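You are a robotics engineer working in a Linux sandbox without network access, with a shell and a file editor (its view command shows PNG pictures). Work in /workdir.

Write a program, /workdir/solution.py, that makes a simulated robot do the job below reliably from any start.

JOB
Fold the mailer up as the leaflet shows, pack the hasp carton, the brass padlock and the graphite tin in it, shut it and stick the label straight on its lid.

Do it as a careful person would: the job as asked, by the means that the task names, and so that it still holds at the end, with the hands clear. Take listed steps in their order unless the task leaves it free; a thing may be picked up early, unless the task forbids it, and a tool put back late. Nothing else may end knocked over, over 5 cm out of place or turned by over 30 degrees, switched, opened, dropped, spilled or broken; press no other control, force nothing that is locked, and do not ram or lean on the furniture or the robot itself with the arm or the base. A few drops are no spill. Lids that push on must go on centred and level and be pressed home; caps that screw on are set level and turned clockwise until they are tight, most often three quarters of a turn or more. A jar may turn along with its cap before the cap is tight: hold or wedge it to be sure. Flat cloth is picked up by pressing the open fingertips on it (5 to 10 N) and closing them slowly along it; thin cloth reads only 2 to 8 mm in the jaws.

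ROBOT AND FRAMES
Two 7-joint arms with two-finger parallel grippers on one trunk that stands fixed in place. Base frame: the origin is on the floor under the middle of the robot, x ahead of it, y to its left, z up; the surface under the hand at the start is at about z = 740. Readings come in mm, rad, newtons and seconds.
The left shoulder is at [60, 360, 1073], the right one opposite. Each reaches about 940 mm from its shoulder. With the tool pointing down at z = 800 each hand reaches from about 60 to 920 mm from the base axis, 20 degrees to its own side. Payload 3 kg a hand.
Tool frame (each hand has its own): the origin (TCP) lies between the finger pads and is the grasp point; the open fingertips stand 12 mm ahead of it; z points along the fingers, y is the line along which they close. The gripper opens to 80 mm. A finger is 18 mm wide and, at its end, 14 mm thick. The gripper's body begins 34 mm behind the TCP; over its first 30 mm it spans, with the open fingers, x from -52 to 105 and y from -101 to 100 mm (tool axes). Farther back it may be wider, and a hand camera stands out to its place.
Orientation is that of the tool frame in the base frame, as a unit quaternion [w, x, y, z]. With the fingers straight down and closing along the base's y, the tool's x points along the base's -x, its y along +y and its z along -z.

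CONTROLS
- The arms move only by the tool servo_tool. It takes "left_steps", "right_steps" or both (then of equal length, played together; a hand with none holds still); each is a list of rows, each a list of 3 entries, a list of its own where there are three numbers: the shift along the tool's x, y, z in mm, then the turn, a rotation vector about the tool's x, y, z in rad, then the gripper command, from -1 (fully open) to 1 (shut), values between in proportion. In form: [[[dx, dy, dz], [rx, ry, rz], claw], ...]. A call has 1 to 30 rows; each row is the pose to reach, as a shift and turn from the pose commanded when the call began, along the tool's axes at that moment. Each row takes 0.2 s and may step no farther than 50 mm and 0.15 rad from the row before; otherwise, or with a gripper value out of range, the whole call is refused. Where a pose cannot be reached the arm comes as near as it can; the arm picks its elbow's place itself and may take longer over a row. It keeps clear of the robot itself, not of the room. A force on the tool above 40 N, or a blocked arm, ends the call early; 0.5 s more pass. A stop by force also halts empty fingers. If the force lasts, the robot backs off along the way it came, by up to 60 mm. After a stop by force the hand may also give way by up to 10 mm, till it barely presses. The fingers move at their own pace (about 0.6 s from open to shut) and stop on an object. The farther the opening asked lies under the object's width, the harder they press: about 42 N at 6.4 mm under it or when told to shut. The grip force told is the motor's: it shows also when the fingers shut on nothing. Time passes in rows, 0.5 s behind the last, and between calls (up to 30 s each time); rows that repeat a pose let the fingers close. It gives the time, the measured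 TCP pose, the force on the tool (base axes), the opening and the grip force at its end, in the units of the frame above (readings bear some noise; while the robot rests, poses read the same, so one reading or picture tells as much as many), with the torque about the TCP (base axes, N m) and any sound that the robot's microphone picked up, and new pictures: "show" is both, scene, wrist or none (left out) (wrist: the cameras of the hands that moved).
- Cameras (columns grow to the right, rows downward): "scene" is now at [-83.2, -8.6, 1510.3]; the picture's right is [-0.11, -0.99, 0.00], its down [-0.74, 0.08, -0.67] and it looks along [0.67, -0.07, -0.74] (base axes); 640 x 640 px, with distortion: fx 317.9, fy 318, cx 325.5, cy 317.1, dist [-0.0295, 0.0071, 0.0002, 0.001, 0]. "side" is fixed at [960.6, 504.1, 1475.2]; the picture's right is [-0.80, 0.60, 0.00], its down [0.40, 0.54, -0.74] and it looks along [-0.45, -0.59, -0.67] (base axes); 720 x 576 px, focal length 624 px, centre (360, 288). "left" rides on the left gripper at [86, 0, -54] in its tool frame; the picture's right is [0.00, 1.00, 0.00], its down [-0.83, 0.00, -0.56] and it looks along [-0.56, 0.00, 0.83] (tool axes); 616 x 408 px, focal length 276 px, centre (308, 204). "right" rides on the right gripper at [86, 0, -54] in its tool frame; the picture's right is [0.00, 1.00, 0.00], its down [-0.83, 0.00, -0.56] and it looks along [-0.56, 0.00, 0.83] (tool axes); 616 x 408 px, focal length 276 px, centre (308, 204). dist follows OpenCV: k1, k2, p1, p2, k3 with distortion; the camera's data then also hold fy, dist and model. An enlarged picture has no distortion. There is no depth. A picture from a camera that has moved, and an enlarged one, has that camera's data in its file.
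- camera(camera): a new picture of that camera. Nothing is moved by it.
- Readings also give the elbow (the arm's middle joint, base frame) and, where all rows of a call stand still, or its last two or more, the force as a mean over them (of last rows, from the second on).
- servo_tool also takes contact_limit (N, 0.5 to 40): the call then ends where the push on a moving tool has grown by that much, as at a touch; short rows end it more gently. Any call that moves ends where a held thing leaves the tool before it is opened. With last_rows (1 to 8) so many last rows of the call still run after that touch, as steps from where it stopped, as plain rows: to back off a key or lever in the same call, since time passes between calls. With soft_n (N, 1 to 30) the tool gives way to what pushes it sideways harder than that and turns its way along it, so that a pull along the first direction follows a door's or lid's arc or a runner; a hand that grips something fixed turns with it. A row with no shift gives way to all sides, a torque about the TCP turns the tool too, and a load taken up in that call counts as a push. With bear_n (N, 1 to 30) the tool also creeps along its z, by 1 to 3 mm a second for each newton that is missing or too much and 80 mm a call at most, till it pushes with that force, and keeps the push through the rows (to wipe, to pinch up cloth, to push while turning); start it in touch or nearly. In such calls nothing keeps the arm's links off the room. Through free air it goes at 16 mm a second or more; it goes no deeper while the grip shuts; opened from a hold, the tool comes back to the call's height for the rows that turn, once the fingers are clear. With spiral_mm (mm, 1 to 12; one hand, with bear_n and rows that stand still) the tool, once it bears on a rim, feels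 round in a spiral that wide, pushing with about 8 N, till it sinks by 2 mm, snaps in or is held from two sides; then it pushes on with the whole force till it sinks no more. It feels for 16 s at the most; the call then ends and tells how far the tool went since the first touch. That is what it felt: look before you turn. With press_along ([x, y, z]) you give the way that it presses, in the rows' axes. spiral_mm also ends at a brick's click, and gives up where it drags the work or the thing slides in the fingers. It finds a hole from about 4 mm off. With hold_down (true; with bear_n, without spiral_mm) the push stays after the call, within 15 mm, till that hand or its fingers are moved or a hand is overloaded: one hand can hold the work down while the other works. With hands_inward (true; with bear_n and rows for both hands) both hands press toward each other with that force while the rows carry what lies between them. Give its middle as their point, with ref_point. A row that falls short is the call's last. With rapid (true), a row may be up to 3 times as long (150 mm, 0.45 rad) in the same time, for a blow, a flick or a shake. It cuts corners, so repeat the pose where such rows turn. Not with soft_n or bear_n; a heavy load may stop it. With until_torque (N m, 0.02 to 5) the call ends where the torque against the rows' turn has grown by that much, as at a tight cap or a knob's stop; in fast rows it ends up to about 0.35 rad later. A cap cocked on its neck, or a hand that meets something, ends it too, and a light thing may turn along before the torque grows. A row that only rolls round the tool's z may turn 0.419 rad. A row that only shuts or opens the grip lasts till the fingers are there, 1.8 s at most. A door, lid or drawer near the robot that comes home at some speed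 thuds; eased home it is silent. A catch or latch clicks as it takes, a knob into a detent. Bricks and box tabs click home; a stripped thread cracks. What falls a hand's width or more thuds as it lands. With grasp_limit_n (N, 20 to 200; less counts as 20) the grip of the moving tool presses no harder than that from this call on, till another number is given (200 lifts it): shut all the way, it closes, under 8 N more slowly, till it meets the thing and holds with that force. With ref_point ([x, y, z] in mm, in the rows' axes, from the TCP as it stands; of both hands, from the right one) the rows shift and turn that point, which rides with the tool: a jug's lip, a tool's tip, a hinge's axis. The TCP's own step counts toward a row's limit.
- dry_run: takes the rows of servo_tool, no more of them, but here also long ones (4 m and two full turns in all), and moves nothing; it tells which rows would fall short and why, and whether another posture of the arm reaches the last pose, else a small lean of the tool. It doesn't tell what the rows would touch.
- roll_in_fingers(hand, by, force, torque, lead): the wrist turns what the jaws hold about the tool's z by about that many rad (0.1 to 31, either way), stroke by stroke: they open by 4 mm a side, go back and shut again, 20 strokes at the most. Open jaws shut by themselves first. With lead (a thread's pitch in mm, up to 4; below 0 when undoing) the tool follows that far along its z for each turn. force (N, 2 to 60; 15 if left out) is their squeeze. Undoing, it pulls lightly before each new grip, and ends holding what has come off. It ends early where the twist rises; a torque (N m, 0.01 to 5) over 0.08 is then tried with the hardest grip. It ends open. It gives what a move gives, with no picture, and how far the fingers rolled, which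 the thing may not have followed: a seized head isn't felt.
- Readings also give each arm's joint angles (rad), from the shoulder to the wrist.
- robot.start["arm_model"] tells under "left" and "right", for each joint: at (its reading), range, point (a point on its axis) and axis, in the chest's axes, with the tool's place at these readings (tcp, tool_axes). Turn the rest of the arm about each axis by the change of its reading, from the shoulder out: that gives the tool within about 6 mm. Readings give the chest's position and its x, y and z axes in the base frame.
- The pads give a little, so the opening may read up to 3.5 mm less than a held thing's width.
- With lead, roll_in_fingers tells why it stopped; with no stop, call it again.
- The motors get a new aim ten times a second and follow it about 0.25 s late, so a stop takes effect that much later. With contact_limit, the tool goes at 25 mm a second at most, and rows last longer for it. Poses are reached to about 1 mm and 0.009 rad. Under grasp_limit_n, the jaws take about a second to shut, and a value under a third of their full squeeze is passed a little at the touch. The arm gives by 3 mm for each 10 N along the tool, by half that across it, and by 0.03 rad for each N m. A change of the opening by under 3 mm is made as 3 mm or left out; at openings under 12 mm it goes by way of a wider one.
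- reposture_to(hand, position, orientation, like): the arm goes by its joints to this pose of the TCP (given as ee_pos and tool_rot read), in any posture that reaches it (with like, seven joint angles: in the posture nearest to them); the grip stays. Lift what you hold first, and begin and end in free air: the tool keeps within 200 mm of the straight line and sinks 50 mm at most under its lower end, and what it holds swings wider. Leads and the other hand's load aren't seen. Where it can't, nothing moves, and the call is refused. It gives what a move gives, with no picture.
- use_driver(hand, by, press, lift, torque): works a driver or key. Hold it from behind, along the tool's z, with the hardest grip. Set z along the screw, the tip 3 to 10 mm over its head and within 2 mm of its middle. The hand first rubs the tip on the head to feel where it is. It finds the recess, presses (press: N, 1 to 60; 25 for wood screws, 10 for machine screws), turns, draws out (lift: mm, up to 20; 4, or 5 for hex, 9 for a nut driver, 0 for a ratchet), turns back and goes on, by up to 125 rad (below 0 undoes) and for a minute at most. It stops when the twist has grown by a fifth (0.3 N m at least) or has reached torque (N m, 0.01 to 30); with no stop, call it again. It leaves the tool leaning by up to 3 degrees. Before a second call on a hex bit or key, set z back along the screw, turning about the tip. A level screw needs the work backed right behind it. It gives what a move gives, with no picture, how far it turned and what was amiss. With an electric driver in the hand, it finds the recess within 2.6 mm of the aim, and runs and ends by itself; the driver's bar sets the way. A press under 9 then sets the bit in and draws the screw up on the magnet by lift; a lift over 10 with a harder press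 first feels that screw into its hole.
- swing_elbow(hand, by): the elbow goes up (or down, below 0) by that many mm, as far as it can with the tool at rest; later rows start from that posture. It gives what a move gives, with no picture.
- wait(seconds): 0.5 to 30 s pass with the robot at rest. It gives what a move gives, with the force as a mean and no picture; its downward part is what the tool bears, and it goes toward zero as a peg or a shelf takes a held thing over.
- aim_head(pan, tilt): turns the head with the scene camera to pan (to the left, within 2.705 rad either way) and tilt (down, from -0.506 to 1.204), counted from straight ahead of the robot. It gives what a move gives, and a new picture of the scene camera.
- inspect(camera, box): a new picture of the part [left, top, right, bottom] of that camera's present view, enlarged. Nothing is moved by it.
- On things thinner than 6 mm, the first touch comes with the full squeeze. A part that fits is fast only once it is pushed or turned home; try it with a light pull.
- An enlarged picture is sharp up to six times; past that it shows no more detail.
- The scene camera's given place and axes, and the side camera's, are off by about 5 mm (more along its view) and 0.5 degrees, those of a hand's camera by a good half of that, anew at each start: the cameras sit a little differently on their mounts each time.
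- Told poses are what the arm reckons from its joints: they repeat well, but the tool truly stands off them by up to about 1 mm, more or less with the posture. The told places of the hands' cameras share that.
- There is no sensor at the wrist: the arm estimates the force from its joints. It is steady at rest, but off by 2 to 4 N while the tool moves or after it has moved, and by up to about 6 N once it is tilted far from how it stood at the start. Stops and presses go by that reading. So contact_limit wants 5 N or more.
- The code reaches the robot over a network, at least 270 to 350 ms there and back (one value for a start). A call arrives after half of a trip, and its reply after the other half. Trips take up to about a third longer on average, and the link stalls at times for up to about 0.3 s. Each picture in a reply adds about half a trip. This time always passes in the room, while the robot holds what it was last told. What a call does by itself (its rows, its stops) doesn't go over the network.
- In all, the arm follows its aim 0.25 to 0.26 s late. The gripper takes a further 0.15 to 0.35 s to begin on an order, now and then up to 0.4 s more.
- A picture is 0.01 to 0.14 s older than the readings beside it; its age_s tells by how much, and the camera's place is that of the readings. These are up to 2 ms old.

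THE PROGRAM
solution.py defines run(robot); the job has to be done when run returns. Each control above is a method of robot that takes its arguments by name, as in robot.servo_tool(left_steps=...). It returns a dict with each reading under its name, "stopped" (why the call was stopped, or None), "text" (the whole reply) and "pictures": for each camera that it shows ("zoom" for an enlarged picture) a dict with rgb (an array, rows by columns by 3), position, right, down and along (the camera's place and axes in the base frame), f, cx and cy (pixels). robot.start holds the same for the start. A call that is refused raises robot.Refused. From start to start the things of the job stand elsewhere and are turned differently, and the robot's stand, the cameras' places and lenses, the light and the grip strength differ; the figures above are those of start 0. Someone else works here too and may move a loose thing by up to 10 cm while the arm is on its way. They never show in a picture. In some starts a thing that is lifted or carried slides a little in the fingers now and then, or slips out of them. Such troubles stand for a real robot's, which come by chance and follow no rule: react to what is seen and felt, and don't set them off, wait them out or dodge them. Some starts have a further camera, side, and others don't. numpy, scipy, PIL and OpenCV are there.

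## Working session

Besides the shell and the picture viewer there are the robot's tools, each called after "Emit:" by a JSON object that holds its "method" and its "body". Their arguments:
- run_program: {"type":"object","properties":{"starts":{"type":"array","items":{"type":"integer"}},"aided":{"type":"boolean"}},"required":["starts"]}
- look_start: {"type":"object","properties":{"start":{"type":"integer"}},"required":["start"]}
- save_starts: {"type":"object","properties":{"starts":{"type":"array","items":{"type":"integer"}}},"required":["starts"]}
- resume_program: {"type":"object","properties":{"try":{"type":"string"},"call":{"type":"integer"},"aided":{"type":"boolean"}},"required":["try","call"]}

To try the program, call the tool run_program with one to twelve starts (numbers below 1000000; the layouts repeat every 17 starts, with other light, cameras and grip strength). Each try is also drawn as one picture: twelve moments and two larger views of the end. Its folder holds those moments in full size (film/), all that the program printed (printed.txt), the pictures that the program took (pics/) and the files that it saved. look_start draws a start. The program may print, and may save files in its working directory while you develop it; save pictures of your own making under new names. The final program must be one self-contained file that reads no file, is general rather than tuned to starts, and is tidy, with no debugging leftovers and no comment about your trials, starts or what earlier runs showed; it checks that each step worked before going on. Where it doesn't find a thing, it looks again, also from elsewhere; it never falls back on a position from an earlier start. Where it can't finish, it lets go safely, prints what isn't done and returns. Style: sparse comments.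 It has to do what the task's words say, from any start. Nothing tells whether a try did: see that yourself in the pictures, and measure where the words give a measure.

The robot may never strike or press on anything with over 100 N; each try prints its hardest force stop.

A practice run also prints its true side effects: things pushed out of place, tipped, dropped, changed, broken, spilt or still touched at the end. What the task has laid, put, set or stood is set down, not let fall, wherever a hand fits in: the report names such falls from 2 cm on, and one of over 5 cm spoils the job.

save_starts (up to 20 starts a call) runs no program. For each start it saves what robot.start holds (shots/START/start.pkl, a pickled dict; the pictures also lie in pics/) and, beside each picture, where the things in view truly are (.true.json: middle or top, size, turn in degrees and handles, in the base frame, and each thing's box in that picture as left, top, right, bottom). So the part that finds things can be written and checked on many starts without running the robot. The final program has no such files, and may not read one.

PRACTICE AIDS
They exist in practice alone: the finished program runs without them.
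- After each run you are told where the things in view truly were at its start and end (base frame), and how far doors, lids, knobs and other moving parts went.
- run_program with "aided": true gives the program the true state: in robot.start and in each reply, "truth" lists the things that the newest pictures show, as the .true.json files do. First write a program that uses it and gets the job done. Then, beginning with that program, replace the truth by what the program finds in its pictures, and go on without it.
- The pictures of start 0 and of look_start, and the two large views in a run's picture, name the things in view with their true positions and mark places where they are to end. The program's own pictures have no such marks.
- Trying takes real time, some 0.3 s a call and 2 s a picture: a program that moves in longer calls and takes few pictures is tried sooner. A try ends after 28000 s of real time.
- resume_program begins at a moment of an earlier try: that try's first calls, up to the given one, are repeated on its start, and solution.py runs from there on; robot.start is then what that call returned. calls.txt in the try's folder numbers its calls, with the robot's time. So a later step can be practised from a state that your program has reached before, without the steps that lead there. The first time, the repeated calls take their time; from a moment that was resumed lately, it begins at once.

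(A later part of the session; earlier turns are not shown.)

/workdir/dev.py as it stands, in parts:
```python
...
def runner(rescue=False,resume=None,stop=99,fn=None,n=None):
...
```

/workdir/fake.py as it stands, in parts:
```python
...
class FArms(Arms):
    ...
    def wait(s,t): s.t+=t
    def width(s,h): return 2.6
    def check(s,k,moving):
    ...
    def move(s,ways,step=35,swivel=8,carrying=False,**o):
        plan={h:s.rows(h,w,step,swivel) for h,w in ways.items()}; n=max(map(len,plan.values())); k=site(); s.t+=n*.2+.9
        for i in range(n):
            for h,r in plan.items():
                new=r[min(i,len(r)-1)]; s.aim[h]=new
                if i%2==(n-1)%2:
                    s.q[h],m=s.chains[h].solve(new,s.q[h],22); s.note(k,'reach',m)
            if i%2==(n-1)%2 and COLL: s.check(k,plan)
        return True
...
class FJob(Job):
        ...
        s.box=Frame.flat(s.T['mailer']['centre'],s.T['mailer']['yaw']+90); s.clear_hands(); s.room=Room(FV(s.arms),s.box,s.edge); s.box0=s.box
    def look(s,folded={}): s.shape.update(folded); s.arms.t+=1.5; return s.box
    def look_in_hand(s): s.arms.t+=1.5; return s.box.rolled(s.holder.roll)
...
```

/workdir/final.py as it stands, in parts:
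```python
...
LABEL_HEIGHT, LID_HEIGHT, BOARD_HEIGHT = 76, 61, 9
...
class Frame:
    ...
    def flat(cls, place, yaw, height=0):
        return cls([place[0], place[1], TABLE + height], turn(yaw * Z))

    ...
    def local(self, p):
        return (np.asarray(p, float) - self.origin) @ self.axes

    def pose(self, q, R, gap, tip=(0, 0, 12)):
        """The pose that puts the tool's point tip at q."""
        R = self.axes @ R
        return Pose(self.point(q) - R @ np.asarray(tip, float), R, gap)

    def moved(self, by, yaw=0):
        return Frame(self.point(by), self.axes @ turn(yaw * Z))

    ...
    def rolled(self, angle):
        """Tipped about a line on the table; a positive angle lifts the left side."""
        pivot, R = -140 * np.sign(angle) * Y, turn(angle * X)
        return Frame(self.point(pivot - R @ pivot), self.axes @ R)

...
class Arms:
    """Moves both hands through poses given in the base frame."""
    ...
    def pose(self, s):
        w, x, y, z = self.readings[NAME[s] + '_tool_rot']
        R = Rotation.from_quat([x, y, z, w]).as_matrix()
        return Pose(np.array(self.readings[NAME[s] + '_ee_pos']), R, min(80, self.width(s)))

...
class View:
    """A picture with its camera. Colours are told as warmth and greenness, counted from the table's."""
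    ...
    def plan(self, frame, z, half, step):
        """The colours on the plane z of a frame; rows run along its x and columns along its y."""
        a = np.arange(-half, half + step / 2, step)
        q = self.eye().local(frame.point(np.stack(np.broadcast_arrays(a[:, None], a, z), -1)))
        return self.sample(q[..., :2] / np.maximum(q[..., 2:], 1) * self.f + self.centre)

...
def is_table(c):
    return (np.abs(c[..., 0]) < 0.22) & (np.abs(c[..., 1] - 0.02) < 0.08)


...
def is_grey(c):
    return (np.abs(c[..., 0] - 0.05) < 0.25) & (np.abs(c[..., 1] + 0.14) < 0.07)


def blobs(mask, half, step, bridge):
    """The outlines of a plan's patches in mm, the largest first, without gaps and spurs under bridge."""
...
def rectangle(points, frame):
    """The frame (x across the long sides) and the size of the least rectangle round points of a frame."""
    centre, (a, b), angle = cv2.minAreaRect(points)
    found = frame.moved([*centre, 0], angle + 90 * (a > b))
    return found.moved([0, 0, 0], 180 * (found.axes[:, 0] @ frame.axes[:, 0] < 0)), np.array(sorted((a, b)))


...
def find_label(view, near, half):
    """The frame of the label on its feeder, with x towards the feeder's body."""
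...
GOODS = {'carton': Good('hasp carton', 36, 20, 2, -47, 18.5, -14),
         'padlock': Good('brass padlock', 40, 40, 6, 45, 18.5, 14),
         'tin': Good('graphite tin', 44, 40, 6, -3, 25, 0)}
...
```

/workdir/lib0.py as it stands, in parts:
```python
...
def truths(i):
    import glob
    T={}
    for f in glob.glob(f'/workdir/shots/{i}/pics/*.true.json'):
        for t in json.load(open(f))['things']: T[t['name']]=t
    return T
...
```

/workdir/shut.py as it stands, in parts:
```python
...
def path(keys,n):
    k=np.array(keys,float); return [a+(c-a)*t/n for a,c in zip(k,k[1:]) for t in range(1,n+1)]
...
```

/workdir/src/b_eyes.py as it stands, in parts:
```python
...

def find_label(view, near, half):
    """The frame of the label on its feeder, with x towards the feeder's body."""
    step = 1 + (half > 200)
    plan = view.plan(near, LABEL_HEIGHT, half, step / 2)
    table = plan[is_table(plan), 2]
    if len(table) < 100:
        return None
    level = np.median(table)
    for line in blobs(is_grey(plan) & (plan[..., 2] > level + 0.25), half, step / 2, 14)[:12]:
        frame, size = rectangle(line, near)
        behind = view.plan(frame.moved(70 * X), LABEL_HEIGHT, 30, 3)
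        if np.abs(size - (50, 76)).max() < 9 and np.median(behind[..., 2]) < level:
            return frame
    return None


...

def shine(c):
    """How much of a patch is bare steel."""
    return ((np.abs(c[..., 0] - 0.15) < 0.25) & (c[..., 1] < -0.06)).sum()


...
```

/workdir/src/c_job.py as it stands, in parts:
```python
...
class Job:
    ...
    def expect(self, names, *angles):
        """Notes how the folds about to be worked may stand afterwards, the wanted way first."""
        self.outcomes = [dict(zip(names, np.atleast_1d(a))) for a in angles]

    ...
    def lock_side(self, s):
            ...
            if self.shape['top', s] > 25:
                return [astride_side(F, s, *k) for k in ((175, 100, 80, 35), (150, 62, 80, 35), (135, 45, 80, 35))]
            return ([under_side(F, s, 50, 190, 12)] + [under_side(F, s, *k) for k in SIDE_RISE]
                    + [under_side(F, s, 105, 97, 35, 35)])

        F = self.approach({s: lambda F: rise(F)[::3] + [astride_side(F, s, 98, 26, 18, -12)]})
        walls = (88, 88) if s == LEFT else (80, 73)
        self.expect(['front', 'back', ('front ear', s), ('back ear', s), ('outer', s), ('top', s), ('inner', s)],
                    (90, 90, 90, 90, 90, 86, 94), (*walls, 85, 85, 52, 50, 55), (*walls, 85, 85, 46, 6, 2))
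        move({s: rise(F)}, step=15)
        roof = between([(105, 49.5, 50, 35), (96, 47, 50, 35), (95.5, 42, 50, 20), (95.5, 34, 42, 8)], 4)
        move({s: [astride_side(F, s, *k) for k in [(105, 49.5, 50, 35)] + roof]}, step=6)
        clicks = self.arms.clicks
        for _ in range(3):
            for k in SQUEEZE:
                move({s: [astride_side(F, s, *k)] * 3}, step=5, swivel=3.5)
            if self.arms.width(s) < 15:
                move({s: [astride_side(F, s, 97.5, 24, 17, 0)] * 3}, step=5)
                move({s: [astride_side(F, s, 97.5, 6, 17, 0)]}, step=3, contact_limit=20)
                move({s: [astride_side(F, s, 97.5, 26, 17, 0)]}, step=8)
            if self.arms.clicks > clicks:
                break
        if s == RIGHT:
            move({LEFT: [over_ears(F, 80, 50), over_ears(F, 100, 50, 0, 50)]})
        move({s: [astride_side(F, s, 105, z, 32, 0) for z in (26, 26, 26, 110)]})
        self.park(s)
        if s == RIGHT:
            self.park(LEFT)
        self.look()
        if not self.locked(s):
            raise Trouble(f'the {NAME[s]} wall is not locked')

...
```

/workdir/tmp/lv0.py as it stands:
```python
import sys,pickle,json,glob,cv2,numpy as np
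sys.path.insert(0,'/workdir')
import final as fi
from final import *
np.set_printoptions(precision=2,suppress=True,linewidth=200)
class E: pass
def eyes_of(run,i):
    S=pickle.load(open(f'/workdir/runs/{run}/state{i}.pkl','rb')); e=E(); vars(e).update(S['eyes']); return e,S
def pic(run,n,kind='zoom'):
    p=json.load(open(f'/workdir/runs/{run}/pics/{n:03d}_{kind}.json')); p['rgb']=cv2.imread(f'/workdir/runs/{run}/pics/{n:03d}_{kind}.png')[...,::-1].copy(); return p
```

```bash
cd /workdir
python3 - <<'E'
C='src/c_job.py'; s=open(C).read()
a='''            if self.arms.clicks > clicks:
                break
'''
b='''            if self.arms.clicks > clicks:
                del self.outcomes[1:]
                break
'''
assert a in s; s=s.replace(a,b).replace("self.arms.width(s) < 15:","self.arms.width(s) < 16.5:").replace("(90, 90, 90, 90, 90, 86, 94)","(90,) * 7")
open(C,'w').write(s)
E
./build; sed -n '80,200p' fake.py
```

```text
        if near is s.box: return s.box
        t=s.T[GOODS[name].title]; return Frame.flat(t['centre'],t['yaw']+90*(name=='padlock')).moved(-14*X*(name=='padlock'))
    def label_near(s,*a): return Frame.flat(s.T['label']['centre'],s.T['label']['yaw']+90)
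COLL=True
def one(i):
    j=FJob(i); G=None
    for n,st in steps_of(j):
        st()
        if 'front' in n: G=j.box
    w=j.arms.worst
    return f"{i} from {j.box0.origin[:2]} {j.box0.yaw:.0f} edge {G.origin[:2]} {j.room.clearance(G.point(j.room.outline)):.0f} place {j.place.origin[:2]} {j.room.clearance(j.place.point(j.room.outline)):.0f} t{j.arms.t:.0f} "+' '.join(f'{n} {w[n][0]} {w[n][1].split(" <")[0]}' for n in('reach','feeder','wall')),{k:dict(v) for k,v in LOG.items()}
if __name__=='__main__':
    import multiprocessing as mp
    np.set_printoptions(precision=0,suppress=True)
    L={}
    with mp.Pool(2) as P:
        for t,l in P.imap(one,[int(a) for a in sys.argv[1:]] or range(17)):
            print(t,flush=True)
            for k,v in l.items():
                for n,x in v.items(): L.setdefault(k,{})[n]=min(L.get(k,{}).get(n,(1e9,0)),x)
    pickle.dump(L,open('/workdir/tmp/fake.pkl','wb'))
    LIM=dict(reach=.03,feeder=15,board=10,table=8,wall=60,box=10,hands=15)
    with open('/workdir/tmp/fake.txt','w') as f:
        for k,v in L.items():
            o=[f'{n}={x:.2f}@{i}' if n=='reach' else f'{n}={x:.0f}@{i}' for n,(x,i) in v.items() if x<LIM[n]]
            if o: print(k,*o,file=f)
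```

```bash
cd /workdir && python3 - <<'E'
s=open('fake.py').read()
i=s.index("    def look(s,folded"); j=s.index("    def label_near")
s=s[:i]+'''    def look(s): s.shape.update(s.outcomes[0]); s.outcomes=[{}]; s.arms.t+=1.5; return s.box
    def look_in_hand(s,b=None): s.look(); return s.box.rolled(s.holder.roll)
    def check_pinch(s,*a): pass
    def laid_label(s,L): return L
    def good_near(s,camera,name,near,half):
        if near is s.box: return s.box
        t=s.T[GOODS[name].title]; return Frame.flat(t['centre'],t['yaw']+90*(name=='padlock'),9).moved(-14*X*(name=='padlock'))
'''+s[j:]
s=s.replace("def width(s,h): return 2.6","def width(s,h): return 12\n    def pose(s,h): return s.aim[h] if hasattr(s,'aim') else Arms.pose(s,h)")
s=s.replace("        for i in range(n):\n","        s.clicks+=1\n        for i in range(n):\n")
open('fake.py','w').write(s)
E
timeout 560 python3 fake.py 0 4 6 10 12 16 2>&1 | tail -20 | cut -c1-200; grep 'pack\|label' tmp/fake.txt | cut -c1-200
python3 - <<'E'
import sys; sys.path.insert(0,'/workdir/tmp')
from lv0 import *
e,S=eyes_of('063_start13',16); G=Frame.flat((618.9,-216),-34)
for n,c,h in((536,'scene',260),(539,'right',110),(546,'scene',260),(550,'right',110),(557,'scene',260),(559,'right',260),(560,'scene',260),(564,'right',110)):
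    r=find_label(View(c,pic('063_start13',n),e),G.moved([20,10,0],5) if h<200 else Frame.flat((560,-346),0),h); print(n,r and (r.origin,r.yaw))
E
```

```text
0 from [459. -24.] 19 edge [414. -34.] 48 place [494. -74.] 42 t799 reach 0.16 approach:863 feeder 6.8 take_label:1292 wall 310.47 take_label:1290
4 from [526. -49.] -27 edge [466. -49.] 66 place [486. -69.] 59 t799 reach 0.2 crease_flap:1124 feeder 6.8 take_label:1292 wall 334.28 take_label:1290
6 from [ 514. -155.] 22 edge [ 465. -155.] 44 place [ 485. -155.] 42 t803 reach 0.13 withdraw:848 feeder 6.8 take_label:1292 wall 58.63 take_label:1290
10 from [ 574. -125.] 29 edge [ 520. -125.] 43 place [520. -75.] 75 t802 reach 0.27 crease_flap:1124 feeder 6.8 take_label:1292 wall 223.09 take_label:1290
12 from [ 456. -176.] -29 edge [ 366. -176.] 65 place [ 496. -116.] 41 t796 reach 0.0 approach:863 feeder 6.8 take_label:1292 wall 31.2 take_label:1290
16 from [541. -78.] 9 edge [512. -78.] 42 place [512. -78.] 42 t794 reach 0.26 crease_flap:1124 feeder 6.8 take_label:1292 wall 336.5 take_label:1290
pack:1185 board=-11@4
pack:1187 board=-11@4
pack:1190 board=8@0
pack:1193 box=4@0
pack:1194 table=4@0 box=1@0
take_label:1290 < stick_label:1323 feeder=9@10 wall=31@12
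take_label:1291 < stick_label:1323 feeder=7@10 wall=54@12
take_label:1292 < stick_label:1323 feeder=7@10 wall=54@12
take_label:1295 < stick_label:1323 feeder=8@10 wall=54@12
take_label:1297 < stick_label:1323 wall=54@12
lay_label:1306 < stick_label:1324 hands=11@0
lay_label:1309 < stick_label:1324 box=9@6
stick_label:1330 box=5@0
stick_label:1331 box=-2@0
stick_label:1334 box=8@6
stick_label:1335 box=4@0
stick_label:1341 box=-3@0
536 (array([ 618.69, -216.29,  740.  ]), np.float64(-34.04594039916993))
539 None
546 (array([ 618.67, -216.27,  740.  ]), np.float64(-34.077194213867195))
550 (array([ 619.45, -216.12,  740.  ]), np.float64(-33.763648986816435))
557 (array([ 618.54, -216.19,  740.  ]), np.float64(-33.69007110595703))
559 None
560 (array([ 618.99, -216.16,  740.  ]), np.float64(-33.99645614624024))
564 None
```

```bash
cd /workdir && python3 - <<'E'
import sys; sys.path.insert(0,'/workdir/tmp')
from lv0 import *
e,S=eyes_of('063_start13',16); G=Frame.flat((618.9,-216),-34); ims=[]
for n in (539,550,559,564):
    V=View('right',pic('063_start13',n),e); pl=V.plan(G,76,110,.5); level=np.median(pl[is_table(pl),2])
    m=is_grey(pl)&(pl[...,2]>level+.25); ims.append(np.dstack([m*255,np.clip((pl[...,2]-level+.5)*180,0,255),is_grey(pl)*120]).astype('u1'))
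    print(level,[rectangle(l,G)[1] for l in blobs(m,110,.5,14)[:3]],np.median(V.plan(G.moved(70*X),76,30,3)[...,2]))
cv2.imwrite('tmp/a.png',np.hstack(ims))
E
```

```text
4.807648 [array([50.5, 84.5])] 4.43647
4.767727 [array([50. , 84.5])] 4.390232
4.8272285 [array([51., 86.])] 4.542902
4.8525505 [array([50. , 84.5])] 4.482897
```

View /workdir/tmp/a.png

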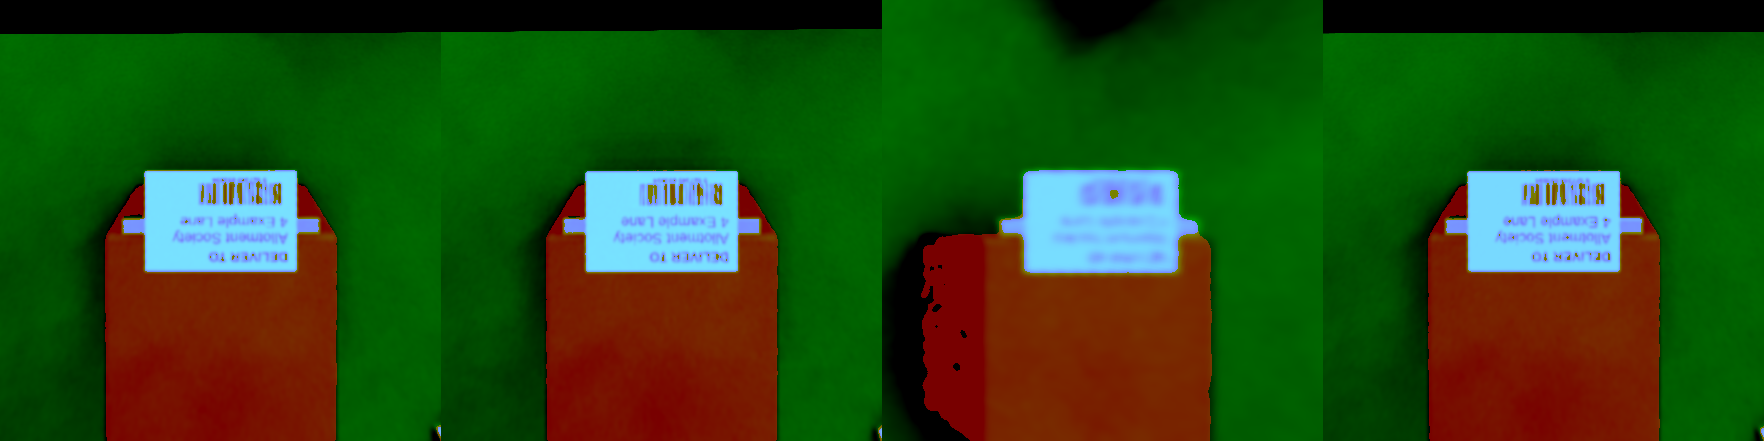

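```bash
cd /workdir && python3 - <<'E'
B='src/b_eyes.py'; s=open(B).read()
i=s.index("def find_label("); j=s.index("def shine(")
s=s[:i]+'''def match_label(view, near, z, is_ground, play, least_y=-48):
    """The frame close to near in which the label's rim, from least_y on, stands out best from its ground."""
    x, y = np.abs(np.arange(-32, 32.5, 0.5))[:, None], np.arange(-48, 48.5, 0.5)
    within = [(x < 25 + by) & (np.abs(y) < 38 + by) & (y > least_y) for by in (-4, 0, 4)]
    template = np.float32(within[2]) - 2 * within[1] + within[0]
    best = (0.55 * (template > 0).sum(), None)
    for yaw in np.arange(-play, play + 0.1, 0.5):
        frame = near.moved([0, 0, 0], yaw)
        ground = np.float32(is_ground(view.plan(frame, z, 75, 0.5)))
        _, score, _, (column, row) = cv2.minMaxLoc(cv2.matchTemplate(ground, np.float32(template), cv2.TM_CCORR))
        best = max(best, (score, frame.moved([row / 2 - 43, column / 2 - 27, 0])), key=lambda b: b[0])
    return best[1]


def find_label(view, near, half):
    """The frame of the label on its feeder, with x towards the feeder's body."""
    step = 0.5 + 0.5 * (half > 200)
    plan = view.plan(near, LABEL_HEIGHT, half, step)
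    table = plan[is_table(plan), 2]
    if len(table) < 100:
        return None
    level = np.median(table)
    for line in blobs(is_grey(plan) & (plan[..., 2] > level + 0.25), half, step, 9)[:12]:
        frame, (width, length) = rectangle(line, near)
        behind = view.plan(frame.moved(70 * X), LABEL_HEIGHT, 30, 3)
        if abs(width - 50) < 9 and 67 < length < 106 and np.median(behind[..., 2]) < level:
            found = match_label(view, frame, LABEL_HEIGHT, lambda c: c[..., 2] < level + 0.25, 4)
            if found:
                return found
    return None


def find_laid_label(view, near):
    """The frame of the label on the lid. Its right end, which may still be held off the lid, does not count."""
    return match_label(view, near, LID_HEIGHT + 1, is_card, 24, -12)


'''+s[j:]
open(B,'w').write(s)
E
./build; python3 - <<'E'
import sys,time; sys.path.insert(0,'/workdir/tmp')
from lv0 import *
e,S=eyes_of('063_start13',16); G=Frame.flat((618.9,-216),-34)
for n,c,h in((536,'scene',260),(539,'right',110),(546,'scene',260),(550,'right',110),(557,'scene',260),(559,'right',260),(560,'scene',260),(564,'right',110)):
    t=time.time(); r=find_label(View(c,pic('063_start13',n),e),G.moved([20,10,0],5) if h<200 else Frame.flat((560,-346),0),h); print(n,r and (r.origin,r.yaw),round(time.time()-t,2))
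import lib0
for i in list(range(17))+list(range(100,117)):
    S=pickle.load(open(f'shots/{i}/start.pkl','rb')); T=lib0.truths(i); e=E(); e.table={}; e.mounts={c:np.zeros(6) for c in('scene','left','right')}
    G=Frame.flat(T['label']['centre'],T['label']['yaw']+90); o=[]
    for c in('scene','right'):
        try: V=View(c,S['pictures'][c],e)
        except Trouble: continue
        r=find_label(V,Frame.flat((560,-400),0),260); o.append(r and (G.local(r.origin)[:2].round().tolist(),round(r.yaw-G.yaw)))
    print(i,o,end='; ')
E
```

```text
536 (array([ 618.57, -216.48,  740.  ]), np.float64(-33.01935195922854)) 0.14
539 (array([ 619.27, -216.  ,  740.  ]), np.float64(-34.911788940429716)) 0.12
546 (array([ 618.55, -216.46,  740.  ]), np.float64(-33.54593276977541)) 0.13
550 (array([ 619.31, -216.33,  740.  ]), np.float64(-34.26364898681643)) 0.12
557 (array([ 618.54, -216.19,  740.  ]), np.float64(-33.19006347656251)) 0.13
559 (array([ 618.07, -217.26,  740.  ]), np.float64(-33.19007110595703)) 0.12
560 (array([ 618.65, -216.64,  740.  ]), np.float64(-34.49645614624025)) 0.13
564 (array([ 619.59, -215.91,  740.  ]), np.float64(-33.450279235839865)) 0.12
0 [([9.0, 4.0], -2), None]; 1 [None, ([-4.0, -2.0], 0)]; 2 [([-10.0, 4.0], 0), ([3.0, 5.0], 0)]; 3 [None, ([-4.0, -3.0], 0)]; 4 [([-5.0, 18.0], 1), ([-5.0, -3.0], 0)]; 5 [([-3.0, -7.0], -1), ([2.0, -1.0], 1)]; 6 [([17.0, -2.0], 0), ([1.0, -4.0], 2)]; 7 [([1.0, -6.0], 0), ([-1.0, -5.0], 0)]; 8 [([-2.0, 3.0], 2), None]; 9 [([-6.0, 8.0], 0), ([-2.0, 2.0], 0)]; 10 [([6.0, -3.0], 0), ([0.0, 1.0], 0)]; 11 [([6.0, 8.0], 1), ([-3.0, 5.0], 0)]; 12 [([-9.0, 7.0], -1), None]; 13 [None, ([0.0, 0.0], 0)]; 14 [([4.0, -1.0], 1), ([1.0, -3.0], 0)]; 15 [None, ([-1.0, 2.0], 0)]; 16 [([-30.0, -0.0], 1), ([1.0, 3.0], 1)]; 100 [([-10.0, 3.0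], -1), None]; 101 [([-14.0, -7.0], 0), ([-3.0, -3.0], 1)]; 102 [None, None]; 103 [None, ([-9.0, 9.0], 0)]; 104 [([3.0, 4.0], 0), ([-0.0, 4.0], 0)]; 105 [([-2.0, 4.0], -1), ([1.0, 7.0], 0)]; 106 [([-8.0, -2.0], 1), None]; 107 [([-1.0, 10.0], -1), ([-2.0, 2.0], 0)]; 108 [([3.0, -6.0], 0), ([-1.0, 2.0], -1)]; 109 [([-13.0, -7.0], 0), ([0.0, 3.0], 1)]; 110 [([-12.0, -0.0], 0), ([1.0, 2.0], 0)]; 111 [([6.0, 16.0], 1), ([-2.0, -2.0], 1)]; 112 [([6.0, -2.0], 3), ([0.0, 6.0], 0)]; 113 [([-2.0, 6.0], 0), ([1.0, 1.0], -1)]; 114 [([-11.0, 1.0], 0), None]; 115 [([-19.0, -4.0], -1), ([-5.0, 5.0], 0)]; 116 [([4.0, 2.0], -1), ([0.0, 1.0], -1)]; 
```

```bash
cd /workdir && python3 - <<'E'
B='src/b_eyes.py'; s=open(B).read()
a=s[s.index("    best = (0.55 * (template"):s.index("def find_label(")]
s=s.replace(a,'''    scores, frames = [], []
    for yaw in np.arange(-play, play + 0.1, 0.5):
        frame = near.moved([0, 0, 0], yaw)
        ground = np.float32(is_ground(view.plan(frame, z, 75, 0.5)))
        _, score, _, (column, row) = cv2.minMaxLoc(cv2.matchTemplate(ground, template, cv2.TM_CCORR))
        scores.append(score / (template > 0).sum())
        frames.append(frame.moved([row / 2 - 43, column / 2 - 27, 0]))
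    best = np.flatnonzero(np.array(scores) >= max(0.55, max(scores) - 0.04))
    return frames[best[len(best) // 2]] if len(best) else None


''').replace("template = np.float32(within[2]) - 2 * within[1] + within[0]","template = np.float32(within[2] - 2.0 * within[1] + within[0])")
open(B,'w').write(s)
E
./build; python3 - <<'E'
import sys,time; sys.path.insert(0,'/workdir/tmp')
from lv0 import *
e,S=eyes_of('063_start13',16); G=Frame.flat((618.9,-216),-34)
for n,c,h in((536,'scene',260),(539,'right',110),(546,'scene',260),(550,'right',110),(557,'scene',260),(559,'right',260),(560,'scene',260),(564,'right',110)):
    t=time.time(); r=find_label(View(c,pic('063_start13',n),e),G.moved([20,10,0],5) if h<200 else Frame.flat((560,-346),0),h); print(n,r and (r.origin,round(r.yaw,1)),end=';')
E
cat > solution.py <<'E'
import sys; sys.path.insert(0,'/workdir')
import dev
run=dev.runner()
E
```

```text
536 (array([ 618.57, -216.48,  740.  ]), np.float64(-33.5));539 (array([ 618.86, -215.72,  740.  ]), np.float64(-33.9));546 (array([ 618.55, -216.46,  740.  ]), np.float64(-33.5));550 (array([ 619.31, -216.33,  740.  ]), np.float64(-33.8));557 (array([ 618.54, -216.19,  740.  ]), np.float64(-33.7));559 (array([ 618.35, -216.83,  740.  ]), np.float64(-33.7));560 (array([ 618.53, -215.95,  740.  ]), np.float64(-33.5));564 (array([ 619.59, -215.91,  740.  ]), np.float64(-34.0));
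```

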